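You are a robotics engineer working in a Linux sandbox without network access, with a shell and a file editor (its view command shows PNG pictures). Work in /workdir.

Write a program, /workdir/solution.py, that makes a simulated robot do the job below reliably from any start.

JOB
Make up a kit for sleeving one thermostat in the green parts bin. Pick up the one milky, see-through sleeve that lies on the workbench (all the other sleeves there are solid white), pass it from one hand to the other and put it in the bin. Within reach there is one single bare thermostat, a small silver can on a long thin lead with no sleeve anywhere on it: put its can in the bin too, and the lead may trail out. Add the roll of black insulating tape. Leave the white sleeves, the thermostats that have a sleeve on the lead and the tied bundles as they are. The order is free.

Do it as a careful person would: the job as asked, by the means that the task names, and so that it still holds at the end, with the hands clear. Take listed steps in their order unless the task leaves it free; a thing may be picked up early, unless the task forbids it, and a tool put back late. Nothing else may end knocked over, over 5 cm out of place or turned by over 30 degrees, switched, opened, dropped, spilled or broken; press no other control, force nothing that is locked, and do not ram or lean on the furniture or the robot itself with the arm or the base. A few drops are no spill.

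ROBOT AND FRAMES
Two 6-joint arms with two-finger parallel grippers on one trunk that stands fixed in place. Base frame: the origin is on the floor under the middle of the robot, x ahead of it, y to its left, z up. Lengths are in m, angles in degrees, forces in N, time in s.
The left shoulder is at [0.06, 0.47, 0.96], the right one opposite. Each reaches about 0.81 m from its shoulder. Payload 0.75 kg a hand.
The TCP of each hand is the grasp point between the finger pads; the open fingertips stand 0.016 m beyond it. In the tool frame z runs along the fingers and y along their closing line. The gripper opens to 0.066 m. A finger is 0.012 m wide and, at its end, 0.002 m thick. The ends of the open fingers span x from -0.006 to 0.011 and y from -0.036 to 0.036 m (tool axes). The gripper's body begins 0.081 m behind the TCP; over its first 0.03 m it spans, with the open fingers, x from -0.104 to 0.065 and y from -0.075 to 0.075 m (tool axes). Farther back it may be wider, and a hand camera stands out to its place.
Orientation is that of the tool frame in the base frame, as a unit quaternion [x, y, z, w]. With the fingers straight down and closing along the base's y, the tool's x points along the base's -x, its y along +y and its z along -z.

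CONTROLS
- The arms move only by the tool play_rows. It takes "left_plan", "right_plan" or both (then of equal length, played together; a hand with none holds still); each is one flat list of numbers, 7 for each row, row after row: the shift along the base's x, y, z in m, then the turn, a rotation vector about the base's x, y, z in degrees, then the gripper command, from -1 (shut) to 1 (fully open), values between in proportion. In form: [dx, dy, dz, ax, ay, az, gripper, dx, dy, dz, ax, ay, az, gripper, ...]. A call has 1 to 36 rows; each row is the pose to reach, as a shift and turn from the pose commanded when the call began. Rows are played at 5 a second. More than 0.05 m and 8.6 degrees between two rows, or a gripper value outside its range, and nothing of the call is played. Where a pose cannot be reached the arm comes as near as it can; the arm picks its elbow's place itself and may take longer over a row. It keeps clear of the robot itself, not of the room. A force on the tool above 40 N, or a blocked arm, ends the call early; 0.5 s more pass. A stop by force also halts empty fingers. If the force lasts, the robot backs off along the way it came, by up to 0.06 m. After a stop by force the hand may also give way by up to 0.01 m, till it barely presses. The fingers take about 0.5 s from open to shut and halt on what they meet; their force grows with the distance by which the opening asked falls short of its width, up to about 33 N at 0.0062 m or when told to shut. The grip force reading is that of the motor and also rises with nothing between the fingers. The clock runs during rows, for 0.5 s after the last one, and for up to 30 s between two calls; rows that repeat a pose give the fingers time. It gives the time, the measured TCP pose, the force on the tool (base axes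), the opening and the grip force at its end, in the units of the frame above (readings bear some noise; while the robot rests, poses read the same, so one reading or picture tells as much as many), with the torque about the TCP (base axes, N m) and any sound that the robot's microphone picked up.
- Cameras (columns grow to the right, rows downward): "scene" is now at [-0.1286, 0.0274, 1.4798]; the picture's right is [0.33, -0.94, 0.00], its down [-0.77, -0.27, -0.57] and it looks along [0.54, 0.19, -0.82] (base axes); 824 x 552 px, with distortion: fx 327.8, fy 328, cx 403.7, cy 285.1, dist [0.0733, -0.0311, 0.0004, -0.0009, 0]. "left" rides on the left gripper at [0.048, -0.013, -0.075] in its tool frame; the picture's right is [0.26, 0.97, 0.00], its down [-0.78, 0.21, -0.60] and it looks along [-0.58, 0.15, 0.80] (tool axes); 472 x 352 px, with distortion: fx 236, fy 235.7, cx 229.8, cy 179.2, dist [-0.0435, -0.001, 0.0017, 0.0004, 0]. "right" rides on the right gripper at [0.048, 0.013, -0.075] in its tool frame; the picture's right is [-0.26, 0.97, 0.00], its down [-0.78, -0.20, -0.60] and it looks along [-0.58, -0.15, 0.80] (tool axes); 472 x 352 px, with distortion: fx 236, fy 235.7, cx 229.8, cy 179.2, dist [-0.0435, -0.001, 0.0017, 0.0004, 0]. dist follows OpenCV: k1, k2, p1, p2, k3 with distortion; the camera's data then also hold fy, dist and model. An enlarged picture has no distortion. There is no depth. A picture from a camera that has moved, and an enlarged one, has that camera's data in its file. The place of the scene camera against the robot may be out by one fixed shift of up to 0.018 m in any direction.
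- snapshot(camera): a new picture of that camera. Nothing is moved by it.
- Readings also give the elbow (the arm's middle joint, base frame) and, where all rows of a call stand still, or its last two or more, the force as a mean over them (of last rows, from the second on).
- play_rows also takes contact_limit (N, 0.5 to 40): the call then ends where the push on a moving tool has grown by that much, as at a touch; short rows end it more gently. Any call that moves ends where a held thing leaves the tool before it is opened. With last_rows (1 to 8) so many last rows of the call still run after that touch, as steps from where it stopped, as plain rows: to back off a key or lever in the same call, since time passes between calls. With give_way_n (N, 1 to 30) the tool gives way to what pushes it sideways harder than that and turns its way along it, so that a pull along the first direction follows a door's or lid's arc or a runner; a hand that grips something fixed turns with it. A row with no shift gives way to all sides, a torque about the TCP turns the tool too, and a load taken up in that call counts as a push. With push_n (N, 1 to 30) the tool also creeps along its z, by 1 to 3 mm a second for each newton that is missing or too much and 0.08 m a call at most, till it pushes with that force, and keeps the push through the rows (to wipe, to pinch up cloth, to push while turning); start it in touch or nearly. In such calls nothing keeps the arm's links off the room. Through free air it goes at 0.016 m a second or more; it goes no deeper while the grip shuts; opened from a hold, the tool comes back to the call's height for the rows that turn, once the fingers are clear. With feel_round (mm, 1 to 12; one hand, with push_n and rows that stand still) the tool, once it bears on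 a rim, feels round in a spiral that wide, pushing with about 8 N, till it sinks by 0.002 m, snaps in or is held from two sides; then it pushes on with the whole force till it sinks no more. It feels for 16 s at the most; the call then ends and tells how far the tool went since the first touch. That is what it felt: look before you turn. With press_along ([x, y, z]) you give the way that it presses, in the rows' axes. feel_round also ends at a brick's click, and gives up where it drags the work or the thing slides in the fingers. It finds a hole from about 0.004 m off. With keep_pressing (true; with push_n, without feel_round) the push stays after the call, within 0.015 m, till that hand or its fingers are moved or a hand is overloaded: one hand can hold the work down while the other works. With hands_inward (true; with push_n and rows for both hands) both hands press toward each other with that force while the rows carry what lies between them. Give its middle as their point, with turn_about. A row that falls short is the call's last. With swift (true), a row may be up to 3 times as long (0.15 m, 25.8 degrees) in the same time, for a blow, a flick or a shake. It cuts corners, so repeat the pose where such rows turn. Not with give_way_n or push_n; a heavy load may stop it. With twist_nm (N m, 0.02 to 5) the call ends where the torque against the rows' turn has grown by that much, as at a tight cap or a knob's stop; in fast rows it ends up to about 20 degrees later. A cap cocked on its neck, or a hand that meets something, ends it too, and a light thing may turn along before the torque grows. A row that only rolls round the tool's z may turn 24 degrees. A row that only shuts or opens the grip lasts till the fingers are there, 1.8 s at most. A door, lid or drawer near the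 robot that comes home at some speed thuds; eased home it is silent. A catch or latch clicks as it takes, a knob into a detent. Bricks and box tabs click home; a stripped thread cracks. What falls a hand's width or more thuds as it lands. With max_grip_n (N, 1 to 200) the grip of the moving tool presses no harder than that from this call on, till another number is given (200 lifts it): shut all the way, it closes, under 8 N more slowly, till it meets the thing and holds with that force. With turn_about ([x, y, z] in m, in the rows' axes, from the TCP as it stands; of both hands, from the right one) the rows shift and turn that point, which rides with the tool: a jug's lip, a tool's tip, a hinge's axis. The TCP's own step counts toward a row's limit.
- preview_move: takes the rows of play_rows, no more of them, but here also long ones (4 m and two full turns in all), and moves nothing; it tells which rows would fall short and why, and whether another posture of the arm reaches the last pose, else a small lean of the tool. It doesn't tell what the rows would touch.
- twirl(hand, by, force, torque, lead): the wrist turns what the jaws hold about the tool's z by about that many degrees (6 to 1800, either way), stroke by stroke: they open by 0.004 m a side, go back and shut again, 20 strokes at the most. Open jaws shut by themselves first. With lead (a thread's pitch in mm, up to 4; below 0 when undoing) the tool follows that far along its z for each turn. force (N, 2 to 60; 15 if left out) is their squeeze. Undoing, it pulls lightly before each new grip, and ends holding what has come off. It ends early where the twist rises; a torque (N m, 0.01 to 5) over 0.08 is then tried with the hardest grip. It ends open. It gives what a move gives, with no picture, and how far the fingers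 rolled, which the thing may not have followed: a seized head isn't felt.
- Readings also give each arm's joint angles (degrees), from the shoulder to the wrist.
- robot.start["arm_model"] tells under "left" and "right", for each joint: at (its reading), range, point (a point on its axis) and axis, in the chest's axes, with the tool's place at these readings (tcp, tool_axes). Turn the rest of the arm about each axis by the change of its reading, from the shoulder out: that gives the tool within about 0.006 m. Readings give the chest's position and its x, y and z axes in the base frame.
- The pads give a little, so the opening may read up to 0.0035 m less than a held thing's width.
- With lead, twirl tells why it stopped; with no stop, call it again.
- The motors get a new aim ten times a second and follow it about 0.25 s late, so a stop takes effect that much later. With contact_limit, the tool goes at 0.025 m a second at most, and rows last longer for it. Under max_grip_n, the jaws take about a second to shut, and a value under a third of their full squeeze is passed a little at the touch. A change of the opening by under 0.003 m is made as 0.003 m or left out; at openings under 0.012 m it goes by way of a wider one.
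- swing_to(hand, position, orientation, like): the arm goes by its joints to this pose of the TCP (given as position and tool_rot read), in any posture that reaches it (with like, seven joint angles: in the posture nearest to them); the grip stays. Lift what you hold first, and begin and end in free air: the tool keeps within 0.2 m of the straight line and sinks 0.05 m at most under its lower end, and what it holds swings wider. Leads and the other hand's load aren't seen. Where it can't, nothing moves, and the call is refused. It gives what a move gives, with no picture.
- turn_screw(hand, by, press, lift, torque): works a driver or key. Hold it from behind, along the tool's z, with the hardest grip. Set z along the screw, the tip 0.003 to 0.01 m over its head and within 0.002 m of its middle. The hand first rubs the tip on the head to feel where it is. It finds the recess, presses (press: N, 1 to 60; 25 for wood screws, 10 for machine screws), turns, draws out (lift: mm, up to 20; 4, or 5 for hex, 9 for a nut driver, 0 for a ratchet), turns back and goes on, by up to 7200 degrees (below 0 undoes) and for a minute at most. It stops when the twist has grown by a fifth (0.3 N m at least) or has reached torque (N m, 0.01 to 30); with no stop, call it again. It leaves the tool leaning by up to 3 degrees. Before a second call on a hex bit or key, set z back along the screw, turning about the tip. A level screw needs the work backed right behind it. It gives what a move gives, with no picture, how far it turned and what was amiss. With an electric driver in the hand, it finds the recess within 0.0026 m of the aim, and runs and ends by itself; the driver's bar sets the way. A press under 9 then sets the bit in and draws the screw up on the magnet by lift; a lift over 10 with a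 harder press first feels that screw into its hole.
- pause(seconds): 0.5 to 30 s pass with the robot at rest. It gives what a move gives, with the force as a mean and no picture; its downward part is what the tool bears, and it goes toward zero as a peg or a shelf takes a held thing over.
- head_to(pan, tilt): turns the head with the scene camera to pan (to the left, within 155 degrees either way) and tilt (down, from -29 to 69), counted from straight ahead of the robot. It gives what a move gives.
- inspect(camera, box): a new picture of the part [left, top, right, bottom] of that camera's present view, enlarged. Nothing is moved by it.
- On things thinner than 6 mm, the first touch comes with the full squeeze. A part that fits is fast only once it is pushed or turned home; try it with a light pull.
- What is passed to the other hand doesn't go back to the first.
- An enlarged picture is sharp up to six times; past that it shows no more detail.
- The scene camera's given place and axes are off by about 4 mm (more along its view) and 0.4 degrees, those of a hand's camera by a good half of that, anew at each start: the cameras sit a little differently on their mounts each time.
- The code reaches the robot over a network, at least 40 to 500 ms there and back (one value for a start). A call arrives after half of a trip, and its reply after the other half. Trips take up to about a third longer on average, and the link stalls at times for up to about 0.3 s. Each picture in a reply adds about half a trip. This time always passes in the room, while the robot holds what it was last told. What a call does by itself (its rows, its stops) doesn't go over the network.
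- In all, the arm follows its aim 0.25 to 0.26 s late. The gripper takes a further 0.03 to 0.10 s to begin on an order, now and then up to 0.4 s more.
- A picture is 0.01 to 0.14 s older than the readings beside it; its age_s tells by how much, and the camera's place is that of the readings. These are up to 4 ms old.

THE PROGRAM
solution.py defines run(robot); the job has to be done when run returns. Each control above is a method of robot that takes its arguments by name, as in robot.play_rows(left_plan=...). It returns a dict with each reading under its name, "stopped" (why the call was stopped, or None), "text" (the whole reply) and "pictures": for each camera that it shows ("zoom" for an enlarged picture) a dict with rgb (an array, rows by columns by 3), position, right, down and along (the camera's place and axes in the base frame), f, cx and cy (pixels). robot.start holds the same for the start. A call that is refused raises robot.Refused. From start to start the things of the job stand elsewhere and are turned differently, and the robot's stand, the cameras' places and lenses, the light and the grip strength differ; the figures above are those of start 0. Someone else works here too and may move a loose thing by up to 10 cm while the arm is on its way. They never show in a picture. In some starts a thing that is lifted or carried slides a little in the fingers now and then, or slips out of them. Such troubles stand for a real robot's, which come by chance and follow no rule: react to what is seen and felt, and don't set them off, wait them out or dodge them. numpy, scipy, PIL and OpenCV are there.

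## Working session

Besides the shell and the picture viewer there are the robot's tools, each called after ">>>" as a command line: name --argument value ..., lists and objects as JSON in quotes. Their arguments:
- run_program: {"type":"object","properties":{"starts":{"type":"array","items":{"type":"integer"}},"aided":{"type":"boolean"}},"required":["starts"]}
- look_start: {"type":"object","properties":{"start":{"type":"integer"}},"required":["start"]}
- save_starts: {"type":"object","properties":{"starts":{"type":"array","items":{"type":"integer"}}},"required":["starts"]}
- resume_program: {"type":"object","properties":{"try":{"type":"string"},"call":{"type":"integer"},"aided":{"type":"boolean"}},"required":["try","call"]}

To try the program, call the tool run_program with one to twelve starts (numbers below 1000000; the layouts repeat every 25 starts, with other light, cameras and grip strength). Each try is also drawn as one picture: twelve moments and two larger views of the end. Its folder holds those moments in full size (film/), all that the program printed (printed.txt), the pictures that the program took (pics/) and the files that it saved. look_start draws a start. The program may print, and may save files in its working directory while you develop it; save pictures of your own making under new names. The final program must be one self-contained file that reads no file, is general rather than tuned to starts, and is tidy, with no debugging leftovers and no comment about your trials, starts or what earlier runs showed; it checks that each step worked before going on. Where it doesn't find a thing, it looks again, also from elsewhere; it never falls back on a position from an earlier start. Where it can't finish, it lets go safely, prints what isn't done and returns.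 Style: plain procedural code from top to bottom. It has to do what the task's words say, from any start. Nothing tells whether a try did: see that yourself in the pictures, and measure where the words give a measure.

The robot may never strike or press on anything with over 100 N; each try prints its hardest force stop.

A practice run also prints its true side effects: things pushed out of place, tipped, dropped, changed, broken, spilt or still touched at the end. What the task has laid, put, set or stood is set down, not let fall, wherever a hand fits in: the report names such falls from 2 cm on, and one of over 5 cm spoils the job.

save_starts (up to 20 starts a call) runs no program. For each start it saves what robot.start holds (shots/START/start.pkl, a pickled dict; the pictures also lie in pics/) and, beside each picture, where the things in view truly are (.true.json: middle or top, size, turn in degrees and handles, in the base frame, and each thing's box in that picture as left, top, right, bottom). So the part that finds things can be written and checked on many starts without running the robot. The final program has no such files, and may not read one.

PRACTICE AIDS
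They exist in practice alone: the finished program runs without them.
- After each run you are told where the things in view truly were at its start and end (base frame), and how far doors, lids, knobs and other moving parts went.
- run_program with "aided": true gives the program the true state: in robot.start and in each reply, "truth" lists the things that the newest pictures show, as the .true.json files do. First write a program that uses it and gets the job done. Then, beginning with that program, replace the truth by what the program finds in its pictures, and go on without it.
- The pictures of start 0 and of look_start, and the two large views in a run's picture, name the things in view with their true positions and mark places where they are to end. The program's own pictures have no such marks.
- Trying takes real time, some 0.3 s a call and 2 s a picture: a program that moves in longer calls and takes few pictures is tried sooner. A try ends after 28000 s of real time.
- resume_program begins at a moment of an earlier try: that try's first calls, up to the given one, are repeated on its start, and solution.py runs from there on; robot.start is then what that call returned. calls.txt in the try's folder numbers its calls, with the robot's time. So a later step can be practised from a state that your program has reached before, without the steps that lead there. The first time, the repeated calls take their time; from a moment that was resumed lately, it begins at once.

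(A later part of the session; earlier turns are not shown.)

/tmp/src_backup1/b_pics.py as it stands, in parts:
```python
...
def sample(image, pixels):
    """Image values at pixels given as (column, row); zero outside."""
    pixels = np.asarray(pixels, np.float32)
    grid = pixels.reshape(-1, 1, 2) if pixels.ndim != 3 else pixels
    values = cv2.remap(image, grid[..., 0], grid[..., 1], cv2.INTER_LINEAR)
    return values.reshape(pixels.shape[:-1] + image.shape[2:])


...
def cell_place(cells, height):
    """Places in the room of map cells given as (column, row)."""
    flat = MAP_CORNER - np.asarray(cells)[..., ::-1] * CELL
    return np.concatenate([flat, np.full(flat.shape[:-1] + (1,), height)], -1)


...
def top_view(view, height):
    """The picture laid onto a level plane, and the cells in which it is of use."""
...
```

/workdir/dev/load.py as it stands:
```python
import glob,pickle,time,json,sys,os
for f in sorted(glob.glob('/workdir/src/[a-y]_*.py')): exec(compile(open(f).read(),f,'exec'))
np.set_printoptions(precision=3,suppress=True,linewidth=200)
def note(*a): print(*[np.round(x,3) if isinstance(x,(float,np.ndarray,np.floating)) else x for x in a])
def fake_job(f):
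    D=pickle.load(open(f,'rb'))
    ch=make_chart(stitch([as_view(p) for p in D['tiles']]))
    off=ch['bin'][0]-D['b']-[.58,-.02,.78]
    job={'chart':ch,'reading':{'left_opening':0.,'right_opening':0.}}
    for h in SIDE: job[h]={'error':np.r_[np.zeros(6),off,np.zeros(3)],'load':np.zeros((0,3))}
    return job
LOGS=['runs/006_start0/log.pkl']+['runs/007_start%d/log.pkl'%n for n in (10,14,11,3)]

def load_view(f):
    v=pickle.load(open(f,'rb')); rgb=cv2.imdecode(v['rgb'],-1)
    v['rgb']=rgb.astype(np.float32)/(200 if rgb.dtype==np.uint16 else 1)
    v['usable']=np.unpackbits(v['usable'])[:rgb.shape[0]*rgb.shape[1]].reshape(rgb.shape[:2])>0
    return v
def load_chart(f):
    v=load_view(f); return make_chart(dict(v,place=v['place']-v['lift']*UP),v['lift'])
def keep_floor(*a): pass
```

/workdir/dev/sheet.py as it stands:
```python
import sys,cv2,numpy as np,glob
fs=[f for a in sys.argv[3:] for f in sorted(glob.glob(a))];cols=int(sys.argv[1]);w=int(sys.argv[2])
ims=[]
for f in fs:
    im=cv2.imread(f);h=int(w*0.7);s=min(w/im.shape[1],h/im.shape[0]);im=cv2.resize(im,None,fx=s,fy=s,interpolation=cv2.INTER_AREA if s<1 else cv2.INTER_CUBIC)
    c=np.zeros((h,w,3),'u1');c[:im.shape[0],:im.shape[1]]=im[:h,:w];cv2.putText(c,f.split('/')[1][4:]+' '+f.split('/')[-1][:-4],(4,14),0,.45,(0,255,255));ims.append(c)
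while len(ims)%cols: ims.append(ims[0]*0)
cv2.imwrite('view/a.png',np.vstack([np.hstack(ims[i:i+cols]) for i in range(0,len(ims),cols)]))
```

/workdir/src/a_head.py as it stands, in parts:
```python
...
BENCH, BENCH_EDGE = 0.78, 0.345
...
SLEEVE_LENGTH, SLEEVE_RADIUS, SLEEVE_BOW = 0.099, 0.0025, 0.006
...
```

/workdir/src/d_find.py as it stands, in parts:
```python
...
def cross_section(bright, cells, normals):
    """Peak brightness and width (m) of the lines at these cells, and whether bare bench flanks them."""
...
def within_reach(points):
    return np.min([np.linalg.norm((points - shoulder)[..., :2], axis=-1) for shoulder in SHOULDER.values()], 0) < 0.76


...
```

View /workdir/view/a.png

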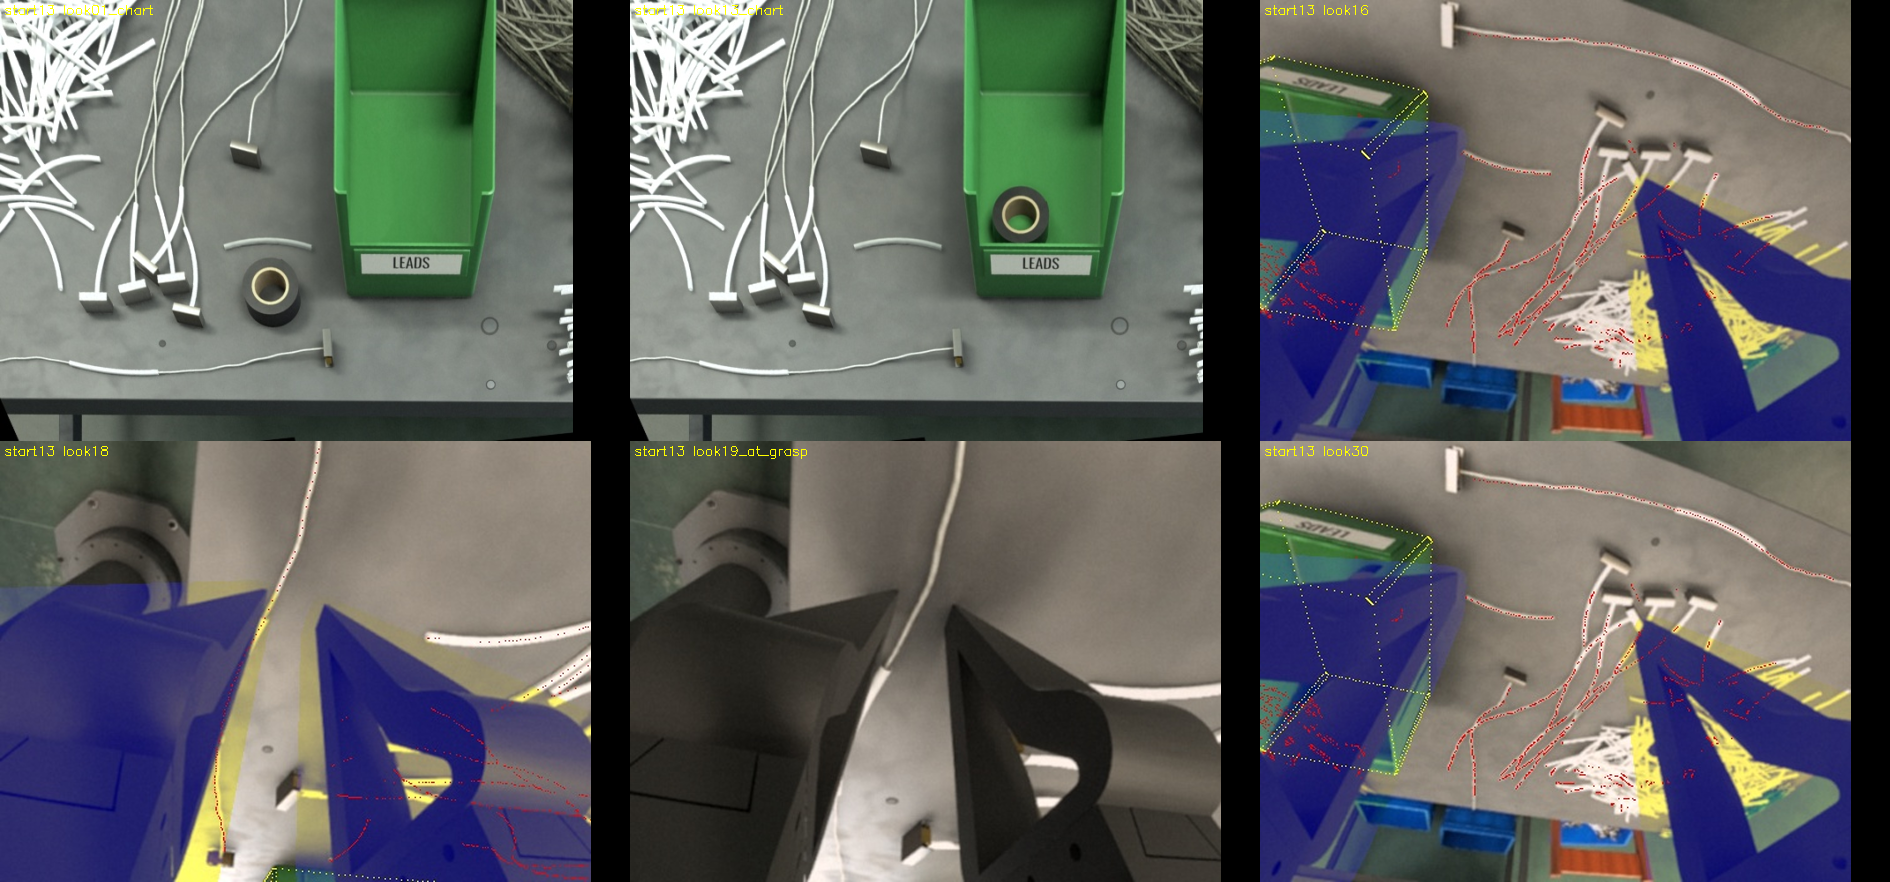

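```bash
cd /workdir && cat > dev/t14.py <<'EOF'
exec(open('dev/load.py').read())
for f in sys.argv[1:]:
    ch=load_chart(f); cells,normals=ch['cells'],ch['normals']
    peak,width,free=cross_section(ch['bright'],cells,normals)
    broad=free&(peak>0.2)&(width>0.0033)&(width<0.007)
    rgb=top_view(ch['view'],BENCH+SLEEVE_RADIUS)[0]
    shade=sample(rgb.mean(2),cells)
    P=cell_place(cells,BENCH)-ch['bin'][0]
    m=broad&(np.abs(P[:,0]+0.056)<0.012)&(np.abs(P[:,1]-0.16)<0.05)
    w=broad&~m&within_reach(cell_place(cells,BENCH))
    if m.sum()<20: print(f,'none',m.sum()); continue
    print(f[5:17],'n',m.sum(),'shade %.0f / %.0f = %.2f'%(np.median(shade[m]),np.percentile(shade[broad],60),np.median(shade[m])/np.percentile(shade[broad],60)),
      'peak',np.percentile(peak[m],[10,50,90]).round(2),'white peak',np.percentile(peak[w],[5,25,60]).round(2),'ratio %.2f'%(np.median(peak[m])/np.percentile(peak[broad],60)),'width',(np.percentile(width[m],[10,50,90])*1000).round(1),'white shade',np.percentile(shade[w],[5,25]).round(0))
EOF
python3 dev/t14.py runs/01[5-8]_start*/chart01.pkl runs/020_start*/chart01.pkl 2>&1 | sort -k3 -t_ -u | head -50; ls shots | head -30
```

```text
015_start1/c n 97 shade 192 / 300 = 0.64 peak [0.71 0.75 0.86] white peak [0.74 1.14 1.37] ratio 0.60 width [4.  4.  4.5] white shade [200. 292.]
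0
1
10
11
12
13
14
15
16
17
18
19
2
20
21
22
23
24
3
4
5
6
7
8
9
```

```bash
cd /workdir && python3 dev/t14.py runs/01[5-8]_start*/chart01.pkl runs/020_start*/chart01.pkl 2>&1 | cut -c1-170
```

```text
015_start1/c n 97 shade 192 / 300 = 0.64 peak [0.71 0.75 0.86] white peak [0.74 1.14 1.37] ratio 0.60 width [4.  4.  4.5] white shade [200. 292.]
015_start2/c n 104 shade 176 / 279 = 0.63 peak [0.8  0.86 1.  ] white peak [0.42 1.21 1.59] ratio 0.56 width [4.5 4.8 5.2] white shade [123. 206.]
015_start3/c n 104 shade 208 / 309 = 0.67 peak [0.7  0.75 0.82] white peak [0.74 1.03 1.28] ratio 0.64 width [4.5 4.5 5. ] white shade [215. 289.]
015_start6/c n 102 shade 167 / 297 = 0.56 peak [0.85 0.91 1.03] white peak [0.24 1.31 1.87] ratio 0.51 width [4.5 5.  5.2] white shade [120. 203.]
runs/016_start3/chart01.pkl none 0
runs/017_start3/chart01.pkl none 0
018_start11/ n 102 shade 179 / 307 = 0.58 peak [0.77 0.82 0.89] white peak [0.63 1.45 1.67] ratio 0.50 width [4.2 4.5 4.8] white shade [171. 289.]
018_start14/ n 100 shade 167 / 288 = 0.58 peak [0.87 0.91 1.02] white peak [0.79 1.44 1.79] ratio 0.53 width [4.8 5.  5.8] white shade [124. 261.]
018_start4/c n 99 shade 165 / 241 = 0.68 peak [0.73 0.79 0.87] white peak [0.56 1.09 1.27] ratio 0.68 width [4.  4.  4.2] white shade [112. 237.]
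018_start5/c n 103 shade 186 / 303 = 0.61 peak [0.83 0.87 0.98] white peak [0.99 1.48 1.74] ratio 0.53 width [4.5 4.5 5. ] white shade [191. 296.]
018_start7/c n 98 shade 149 / 234 = 0.64 peak [0.74 0.8  0.9 ] white peak [0.79 1.24 1.4 ] ratio 0.60 width [4.  4.2 4.5] white shade [141. 232.]
018_start8/c n 102 shade 171 / 251 = 0.68 peak [0.75 0.8  0.98] white peak [0.25 0.93 1.23] ratio 0.69 width [4.5 4.5 5. ] white shade [126. 197.]
020_start11/ n 102 shade 179 / 307 = 0.58 peak [0.77 0.82 0.89] white peak [0.63 1.45 1.67] ratio 0.50 width [4.2 4.5 4.8] white shade [171. 289.]
020_start12/ n 99 shade 162 / 252 = 0.64 peak [0.88 0.93 1.06] white peak [0.5  1.35 1.67] ratio 0.58 width [4.5 4.8 5.2] white shade [108. 232.]
020_start13/ n 98 shade 200 / 265 = 0.75 peak [0.68 0.73 0.83] white peak [0.41 0.78 0.91] ratio 0.85 width [4.  4.2 4.5] white shade [130. 252.]
020_start16/ n 98 shade 150 / 258 = 0.58 peak [0.79 0.83 0.97] white peak [0.52 1.23 1.59] ratio 0.54 width [4.2 4.5 5. ] white shade [108. 201.]
020_start17/ n 103 shade 217 / 314 = 0.69 peak [0.83 0.86 0.98] white peak [0.84 1.11 1.39] ratio 0.67 width [4.5 4.8 5.2] white shade [212. 297.]
020_start18/ n 100 shade 179 / 286 = 0.63 peak [0.76 0.84 0.9 ] white peak [0.69 1.31 1.51] ratio 0.59 width [4.  4.2 4.5] white shade [143. 276.]
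020_start19/ n 99 shade 194 / 308 = 0.63 peak [0.67 0.76 0.83] white peak [0.71 1.09 1.32] ratio 0.63 width [4.  4.2 4.5] white shade [196. 298.]
020_start20/ n 99 shade 180 / 300 = 0.60 peak [0.78 0.82 0.9 ] white peak [0.8  1.45 1.6 ] ratio 0.53 width [4.2 4.5 4.8] white shade [168. 291.]
020_start21/ n 98 shade 146 / 223 = 0.65 peak [0.9  0.95 1.04] white peak [0.38 1.24 1.6 ] ratio 0.62 width [4.5 4.8 5.2] white shade [102. 184.]
020_start9/c n 101 shade 177 / 300 = 0.59 peak [0.79 0.83 0.92] white peak [0.75 1.44 1.57] ratio 0.55 width [4.  4.2 4.8] white shade [148. 294.]
```

```bash
cd /workdir && awk '/===== milky sleeve 5/,0' runs/020_start13/notes.txt | grep -v "^travel\|^sleeve?" | cut -c1-150 | tail -42; echo; awk '/===== milky sleeve 0/,/===== milky sleeve 1/' runs/020_start11/notes.txt | grep -v "^travel\|^sleeve?" | cut -c1-150 | tail -48
```

```text
move left 385.1 [0.3 0.7 1.3] [ 0.012 -0.382  0.032] 0.0201 False F 20
look left True [0.303 0.491 0.756] [-0.043 -0.094 -0.042] [1.3 1.6 1.2] 371/371 23/23
   -> look51 [0.523 0.187 0.878]
sleeve evidence 15 0.7375 0 [0. 0.]
move left 387 [0.2 0.8 2.1] [ 0.221 -0.277 -0.2  ] 0.0201 False F 7
look left True [0.434 0.558 0.005] [-0.101  0.065 -0.157] [1.1 1.3 1.4] 217/217 27/27
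   -> look52 [0.524 0.181 0.839]
sleeve evidence 15 0.8141 0 [0. 0.]
move left 389.8 [-0.4  0.9  5.7] [-0.06   0.083  0.189] 0.0192 True F 15
grip left 391.3 0 0.0036 28 None
move left 393.5 [-0.  -0.   1.3] [0.166 0.048 0.176] 0.0036 False F 8
pass -1 0.008216 [  -3.9    0.8   20.2  -29.6  -41.1 -138.4]
pass 1 0.02874 [-18.   41.8  55.6  11.7 -61.8 -37.3]
move left 404.8 [ 0.7 -1.3 -2.6] [-0.143 -0.041  0.433] 0.0036 False F 6
look left True [-1.9  0.6 -1.4] [-0.226  0.054 -0.483] [1.3 2.4 1.3] 20/65 237/237
   -> look54 [0.453 0.115 0.846]
grip right 406.7 0.04 0.0399 0 None
move right 418.6 [ 1.2 -0.2  0. ] [ 0.225 -0.384 -0.372] 0.0399 False F 16
look right True [-1.3  1.4  0.5] [0.42  0.045 0.761] [2.4 3.4 3.1] 103/113 0/0
   -> look55 [0.405 0.035 0.915]
move right 420.9 [0.6 0.7 2.9] [ 0.268 -0.395 -0.203] 0.0399 False F 18
move right 422.6 [ 0.444  0.134 -0.227] [-0.048 -0.263 -0.079] 0.0399 False F 21
grip right 424.1 0 0.0037 28.1 None
grip left 425.5 0.04 0.0405 0.2 None
move left 427.9 [ 0.9 -1.4  0.2] [-0.331 -0.492  0.105] 0.0405 False F 13
move left 435.7 [-0.1  0.9  0.2] [ 0.344  0.458 -0.229] 0.0405 False F 10
placing right 0.02038 [-44.6  39.2  54.1  22.6  16.6  96.9] low -7 mean 27
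move right 448.1 [-1.2  0.6  0.7] [0.076 0.011 0.501] 0.0036 False F 6
look right True [-2.2  2.  -1.8] [ 0.542  0.495 -0.456] [0.9 2.4 1.9] 58/154 149/149
   -> look57 [ 0.498 -0.008  0.981]
move right 452.8 [1.8 4.2 9. ] [ 0.6 -1.   0.2] 0.0036 False F 9
grip right 454.3 0.0156 0.0155 0 None
move right 456.3 [ -0.9  -4.1 -11.1] [-0.932  0.897 -0.084] 0.0155 False F 33
move right 459.7 [-1.5  1.8 -3.8] [-0.121  0.545  0.069] 0.0155 False F 29
move right 465.6 [0.6 0.3 0.8] [-0.344  0.344  0.   ] 0.0155 False F 10
chart -> 60 [ 0.578 -0.015  0.78 ] -0.4353 -0.007521
grip right 468.8 0.066 0.0656 0.1 None
move right 475.8 [-0.2 -1.1  4.2] [0.68  0.244 0.217] 0.0656 False F 27
look right True [ 2.  -2.6  0.7] [-0.255 -0.356  0.212] [1.7 1.5 1. ] 173/299 134/134
   -> look61 [ 0.516 -0.043  0.98 ]
area 1411 True
move right 482.4 [ 0.8 -0.7 -1. ] [-0.458 -0.    -0.229] 0.0656 False F 11

grip left 150.1 0 0.0035 27.8 None
move left 152.4 [ 1.6 -0.9 -4.5] [0.288 0.135 0.376] 0.0035 False F 8
pass -1 0.008535 [  -1.5    0.4   21.3  -29.6  -48.9 -138.8]
pass 1 0.02985 [  5.9  52.7  52.5   7.8 -67.   -7.7]
move left 162 [0.6 0.5 1. ] [-0.236 -0.466  0.178] 0.0035 False F 5
look left True [ 2.2  0.4 -5.3] [ 0.3 -0.   1. ] [1.4 2.5 1.2] 28/81 240/240
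   -> look19 [0.472 0.021 0.847]
grip right 164 0.04 0.04 0.1 None
move right 175.8 [ 0.618 -0.644 -0.259] [-1.1 -1.7 -0.5] 0.04 False F 18
look right True [-0.1  1.6  1.5] [ 0.314 -0.323  0.148] [0.7 2.6 1.7] 124/188 59/59
   -> look20 [ 0.427 -0.055  0.918]
move right 178.3 [-0.2  1.   0.3] [-0.137 -0.822 -0.237] 0.04 False F 19
move right 180 [-0.699  0.962  0.341] [-0.2   -0.367 -0.052] 0.04 False F 20
grip right 181.8 0 0.0014 27.8 None
grip right 183.7 0.04 0.0403 0.1 None
move right 185.2 [ 1.3 -0.2 -3.2] [-0.257  0.053 -0.114] 0.0403 False F 22
grip right 186.9 0 0.0034 27.4 None
grip left 188.4 0.04 0.0395 0.1 None
move left 190.9 [ 0.617 -0.18  -0.377] [-0.311  0.251  0.581] 0.0395 False F 11
move left 199.8 [-1.9  0.5 -0.6] [ 0.573  0.573 -0.802] 0.0395 False F 12
placing right 0.01651 [-54.   24.4  48.2   0.7   5.5  94.7] low -7 mean 23
move right 211.9 [ 0.5 -2.   3.2] [-0.574  0.829  0.081] 0.0034 False F 7
look right False [ 0.718 -0.645  0.436] [-0.112 -0.297 -0.129] [2.6 3.  2.4] 21/184 9/9
   -> look23 [ 0.497 -0.119  0.979]
move right 220.1 [ 1.7  0.1 -0.4] [ 0.379 -0.799 -0.476] 0.0034 False F 8
placing right 0.0162 [-54.   24.4  48.2   0.7   5.5  94.7] low -7 mean 23
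move right 240.5 [-1.2  0.9  0.4] [-0.417  0.813  0.653] 0.0034 False F 11
look right False [ 4.2 -2.7  0.9] [-0.6 -1.3 -0.5] [3.1 3.4 3.1] 44/211 0/7
   -> look24 [ 0.495 -0.116  0.976]
move right 248.7 [ 1.6 -1.4 -0.5] [ 0.631 -0.805 -0.523] 0.0034 False F 8
placing right 0.0162 [-54.   24.4  48.2   0.7   5.5  94.7] low -7 mean 23
move right 270.8 [-1.6  2.1  2.4] [-0.579  0.807  0.65 ] 0.0034 False F 10
look right False [ 4.7 -2.8  1. ] [-0.6 -1.4 -0.5] [3.5 3.8 3.5] 37/136 0/8
   -> look25 [ 0.495 -0.115  0.978]
move right 279 [ 0.806 -0.93  -0.189] [ 0.682 -0.536 -0.548] 0.0034 False F 8
placing right 0.0162 [-54.   24.4  48.2   0.7   5.5  94.7] low -7 mean 23
move right 301.4 [-0.6  1.2 -1.4] [-0.571  0.651  0.482] 0.0035 False F 12
look right False [ 5.2 -3.2  1. ] [-0.7 -1.5 -0.5] [3.8 4.1 3.9] 45/195 0/5
   -> look26 [ 0.496 -0.115  0.975]
move right 309.6 [ 0.8 -1.8 -0.2] [ 0.409 -0.741 -0.328] 0.0035 False F 8
move right 322.4 [ 1.  -0.6  1.8] [ 0.385 -0.481 -0.439] 0.0035 False F 7
move right 325.1 [1.  0.8 0.2] [ 0.145  0.075 -0.12 ] 0.0035 True F 7
grip right 327.4 0.0185 0.0186 0.1 None
move right 329.5 [-2.1  1.  -5.2] [-0.185  0.41  -0.011] 0.0186 False F 21
move right 332 [-0.4  0.2 -1.5] [-0.338  0.134 -0.055] 0.0186 False F 10
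move right 342.4 [-1.5  0.4  2.5] [0.7 1.8 1. ] 0.0186 False F 14
chart -> 27 [ 0.591 -0.11   0.78 ] 0.2261 0.00282
===== milky sleeve 1 343.8
```

```bash
cd /workdir && for s in 11 9 12 13 16 17 18 19 20 21; do echo "== $s"; python3 - <<EOF
import re
L=open('runs/020_start$s/notes.txt').read().split('\n')
out=[]
for i,l in enumerate(L):
    if l.startswith('placing') : last=l
    if l.startswith('grip') and i>0 and L[i-1].startswith('move') and any(x.startswith('look') for x in L[i-3:i]) and any(x.startswith('placing') for x in L[i-8:i]):
        print('   ',last[8:90]); print('       ',L[i-1][5:], '|', L[i+1][5:])
EOF
python3 - <<EOF
exec(open('dev/load.py').read())
def note(*a): pass
print([ (np.round(load_chart(f)['bin'][0][:2]*1000,1).tolist()) for f in sorted(glob.glob('runs/020_start$s/chart*.pkl'))] if $s in (17,19,21,9) else '')
EOF
done
```

```text
== 11
    right 0.01349 [-22.7  30.5  26.4   8.5  18.   63.2] low 0 mean 10
        right 104.7 [0.7 1.7 0.3] [-0.034 -0.178  0.358] 0.0141 False F 12 | right 109.4 [-1.7  0.1 -8.4] [-0.294  0.361  0.015] 0.0259 False F 31
    right 0.01973 [ -60.5  -33.3   28.5    3.2  -17.8 -106.3] low -1 mean 19
        right 385 [ 0.263 -0.157  0.459] [ 0.417 -0.517 -0.102] 0.0035 False F 34 | right 389.4 [-0.  -0.5 -1.8] [ 0.217 -0.185  0.158] 0.0155 False F 34
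    left 0.02505 [-83.  -13.6  85.   43.1 -34.9 -79.3] low 13 mean 21
        left 489.1 [-1.4 -1.5  0.2] [-0.404 -0.103 -0.08 ] 0 False F 27 | left 492.7 [ 0.1  2.2 -5. ] [0.289 0.074 0.056] 0.012 False F 30

== 9
    left 0.03665 [-45.2   6.   61.9  35.5  -7.7 -48. ] low 15 mean 41
        left 94.3 [ 0.9 -0.3 -3.2] [ 0.337  0.495 -0.071] 0.0128 False F 34 | left 97.8 [-0.3  1.1 -4.5] [ 0.385 -0.022  0.134] 0.0248 False F 38
    right 0.02258 [-46.9  35.9  45.7  24.5  15.4 118.4] low 0 mean 24
        right 194.3 [-0.   1.3  2.4] [ 0.202 -0.402  0.293] 0.0018 False F 30 | right 197.8 [ 0.5 -1.4 -4.9] [-0.49   0.379  0.045] 0.0138 False F 36
    left 0.01701 [-68.8 -26.3  79.9  26.8 -24.1 -59.4] low 9 mean 17
        left 290.6 [-2.2 -1.3 -2.7] [ 0.348 -0.168 -0.091] 0 False F 10 | left 294.3 [-0.614 -0.659 -0.198] [ 0.246  0.283 -0.307] 0.012 False F 34
[[597.4, -21.1], [596.8, -20.8], [596.8, -20.8], [596.8, -20.8], [596.8, -20.9]]
== 12
    left 0.03392 [-49.5  -5.5  60.4  31.9 -10.7 -49.5] low 13 mean 38
        left 95 [ 0.4 -0.7 -1.6] [-0.175 -0.108 -0.19 ] 0.0132 False F 4 | left 98.7 [-2.   0.2 -4.5] [0.463 0.494 0.288] 0.0253 False F 33
    right 0.02922 [-73.7   9.3  76.3  38.9  -4.2   2.1] low -7 mean 40
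        right 203.3 [ 4.3  1.2 12.7] [ 0.3 -1.  -0.1] 0.0035 False F 12 | right 206.9 [-2.3 -0.6 -7.1] [-0.6  1.  -0.1] 0.0156 False F 28
    left 0.0171 [-70.8 -18.8  83.4  28.6 -24.9 -60.3] low 9 mean 17
        left 301.5 [-0.5 -1.  -3.2] [ 0.337  0.015 -0.079] 0 False F 5 | left 305.5 [ 0.6  0.2 -3.3] [ 0.115 -0.149  0.21 ] 0.0121 False F 26

== 13
    left 0.0408 [-64.1   9.6  72.9  43.3   4.8 -85.1] low 18 mean 46
        left 93.8 [ 0.7 -1.   0.3] [-0.206  0.053 -0.255] 0.0138 False F 28 | left 97.2 [ 1.1 -1.2  0.9] [-0.015  0.047  0.422] 0.0257 False F 33
    left 0.01707 [-61.7 -33.8  82.4  26.2 -26.9 -55.6] low 9 mean 17
        left 347.7 [ 0.692 -0.143 -0.926] [ 0.062  0.383 -0.1  ] 0 False F 8 | left 351.2 [ 2.   1.1 -3.4] [ 0.192  0.443 -0.142] 0.0121 False F 30
    right 0.02038 [-44.6  39.2  54.1  22.6  16.6  96.9] low -7 mean 27
        right 452.8 [1.8 4.2 9. ] [ 0.6 -1.   0.2] 0.0036 False F 9 | right 456.3 [ -0.9  -4.1 -11.1] [-0.932  0.897 -0.084] 0.0155 False F 33

== 16
    right 0.01351 [-21.8  22.3  35.2  16.3  12.2  64.4] low 0 mean 11
        right 102.7 [-2.6  1.5  3.2] [ 0.049 -0.164  0.098] 0.0129 False F 6 | right 106.6 [-0.3  0.5 -1.1] [ 0.111 -0.254  0.102] 0.0252 False F 29
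    right 0.01645 [-64.5  30.3  50.6   9.1   9.3  96.9] low -7 mean 24
        right 206.3 [0.4 3.9 4.5] [ 0.362 -0.348 -0.174] 0.0017 False F 7 | right 209.9 [-3.  -2.3 -6.5] [-0.855  0.714 -0.243] 0.0136 False F 18
    left 0.007926 [-61.8 -30.9  70.   34.2 -31.5 -61.6] low -4 mean 4
        left 306.9 [ 2.  -0.7  1.7] [-0.271 -0.133  0.338] 0 False F 32 | left 310.5 [-0.5  0.9 -5. ] [ 0.129  0.171 -0.013] 0.0119 False F 36

== 17
    left 0.04438 [-67.5  16.7  76.3  47.8  -0.7 -90.9] low 21 mean 50
        left 102.5 [-0.205 -0.337  0.809] [-0.213 -0.103 -0.115] 0.0133 False F 27 | left 106.4 [ 0.   2.4 -4.7] [0.293 0.156 0.423] 0.0252 False F 33
    right 0.02454 [-52.9   4.9  68.8  34.1  10.5  49.4] low -7 mean 35
        right 211.9 [2.8 0.1 8.9] [-0.032 -0.439 -0.119] 0.0017 False F 25 | right 215.9 [-1.   0.3 -5.7] [-0.265  0.449 -0.061] 0.0136 False F 33
    left 0.0172 [-62.  -33.3  81.8  34.  -31.2 -60.5] low 9 mean 17
        left 316.1 [-2.1 -0.2  0. ] [ 0.013  0.378 -0.092] 0 False F 8 | left 320.1 [-1.6  1.  -3.5] [ 0.459  0.398 -0.271] 0.0119 False F 32
[[638.5, 1.1], [634.9, 3.0], [634.9, 3.0], [634.9, 3.0], [634.9, 3.0]]
== 18
    left 0.02114 [ -45.   -29.7   42.2   19.   -12.7 -121.9] low 0 mean 21
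        left 137.8 [-0.5  1.5  0.7] [-0.308 -0.093 -0.126] 0.0134 False F 28 | left 143.1 [ 0.697 -0.554 -0.731] [-0.333 -0.087 -0.158] 0.0254 False F 29
    right 0.0172 [-27.   35.   51.   13.7  12.6 100.3] low -7 mean 25
        right 253.9 [1.1 2.9 5.5] [ 0.153 -0.03   0.011] 0.0035 False F 12 | right 258.6 [-0.7 -0.8 -5.2] [-0.437  0.337 -0.103] 0.0155 False F 32
    left 0.004795 [  1.7 -36.7  61.9  33.  -15.4 -85.1] low -5 mean 3
        left 367 [-1.3 -1.1 -3. ] [-0.002 -0.353 -0.269] 0 False F 31 | left 372 [-0.4  2.4 -5.3] [0.043 0.155 0.436] 0.012 False F 36

== 19
    left 0.0307 [ -46.3  -31.9   62.1   36.7  -14.5 -112.8] low 7 mean 34
        left 109.8 [0.1 0.4 3.2] [ 0.035 -0.238 -0.081] 0.0132 False F 34 | left 117.6 [  0.    2.8 -14.8] [ 1.   0.7 -0.1] 0.0253 False F 34
    right 0.02578 [ 7.1 13.6 59.8 41.7  8.6 63.4] low -7 mean 30
        right 234.1 [ 0.2  2.5 11.6] [ 0.276 -0.756  0.151] 0.0022 False F 12 | right 239.2 [-0.2 -2.3 -7.8] [-0.718  0.761 -0.109] 0.0143 False F 34
    left 0.01702 [-61.8 -40.2  78.7  23.1 -29.5 -58.6] low 9 mean 17
        left 348.8 [-1.3 -0.6 -1.3] [ 0.012 -0.263 -0.148] 0 False F 9 | left 353.5 [-1.5 -1.5 -5.1] [ 0.398  0.36  -0.1  ] 0.0121 False F 35
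[[592.7, -12.0], [591.1, -11.2], [591.2, -11.2], [591.2, -11.2], [591.2, -11.2]]
== 20
    right 0.01885 [-70.6 -12.3  45.7   6.   -0.8 -88.3] low 0 mean 22
        right 88.5 [1.4 0.  2.9] [ 0.671 -0.156 -0.563] 0.0143 False F 34 | right 91.9 [-1.4  0.7 -1.6] [-0.348  0.346  0.041] 0.0262 False F 9
    right 0.01899 [-20.8  40.1  54.9  20.9  16.1  93.1] low -7 mean 27
        right 189 [1.  1.5 4.2] [ 0.234 -0.463  0.198] 0.0035 False F 33 | right 195.4 [ -2.1  -2.  -14.8] [-1.2  1.2  0.1] 0.0154 False F 33
    left 0.01746 [-66.8 -10.6  80.5  36.6 -20.5 -60.4] low 9 mean 17
        left 285.1 [ 1.5  0.5 -2.6] [ 0.228 -0.062  0.377] 0 False F 22 | left 288.5 [-1.7 -0.8 -4.9] [ 0.634  0.148 -0.224] 0.0119 False F 34

== 21
    left 0.03379 [-44.6 -27.3  67.8  47.   -8.8 -92.2] low 10 mean 39
        left 94.7 [ 0.1  1.9 -0.1] [-0.321  0.331 -0.299] 0.0127 False F 32 | left 101 [ -0.9   2.8 -16.7] [1.1 0.5 0.3] 0.0248 False F 36
    right 0.01895 [-46.9  36.6  43.9  22.7  15.4 115.2] low -5 mean 21
        right 193.8 [1.  2.2 8.3] [ 0.525 -0.667 -0.011] 0.0035 False F 23 | right 205 [ -1.8  -0.8 -13.3] [1.1 0.1 0.1] 0.0155 False F 12
    left 0.007593 [-58.    4.2  63.3  34.1  -9.4 -59.6] low -5 mean 3
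        left 286.8 [-0.649 -0.588  0.395] [-0.054 -0.144  0.057] 0 False F 10 | left 290.1 [ 0.4  2.1 -5.4] [0.461 0.057 0.205] 0.012 False F 34
[[600.4, -32.8], [596.5, -31.6], [596.2, -31.8], [596.2, -31.8], [596.2, -31.8]]
```

```bash
cd /workdir && R=runs/020_start; python3 dev/sheet.py 4 470 ${R}13/look57.jpg ${R}13/look58_in_bin.jpg ${R}13/look59_out.jpg ${R}12/look23_in_bin.jpg ${R}21/look11_in_bin.jpg ${R}21/look12_out.jpg ${R}17/look11_in_bin.jpg ${R}17/look12_out.jpg ${R}19/look11_in_bin.jpg ${R}19/look2[34]_in_bin.jpg ${R}17/look23_in_bin.jpg ${R}21/look23_in_bin.jpg
```

```text
(no output)
```

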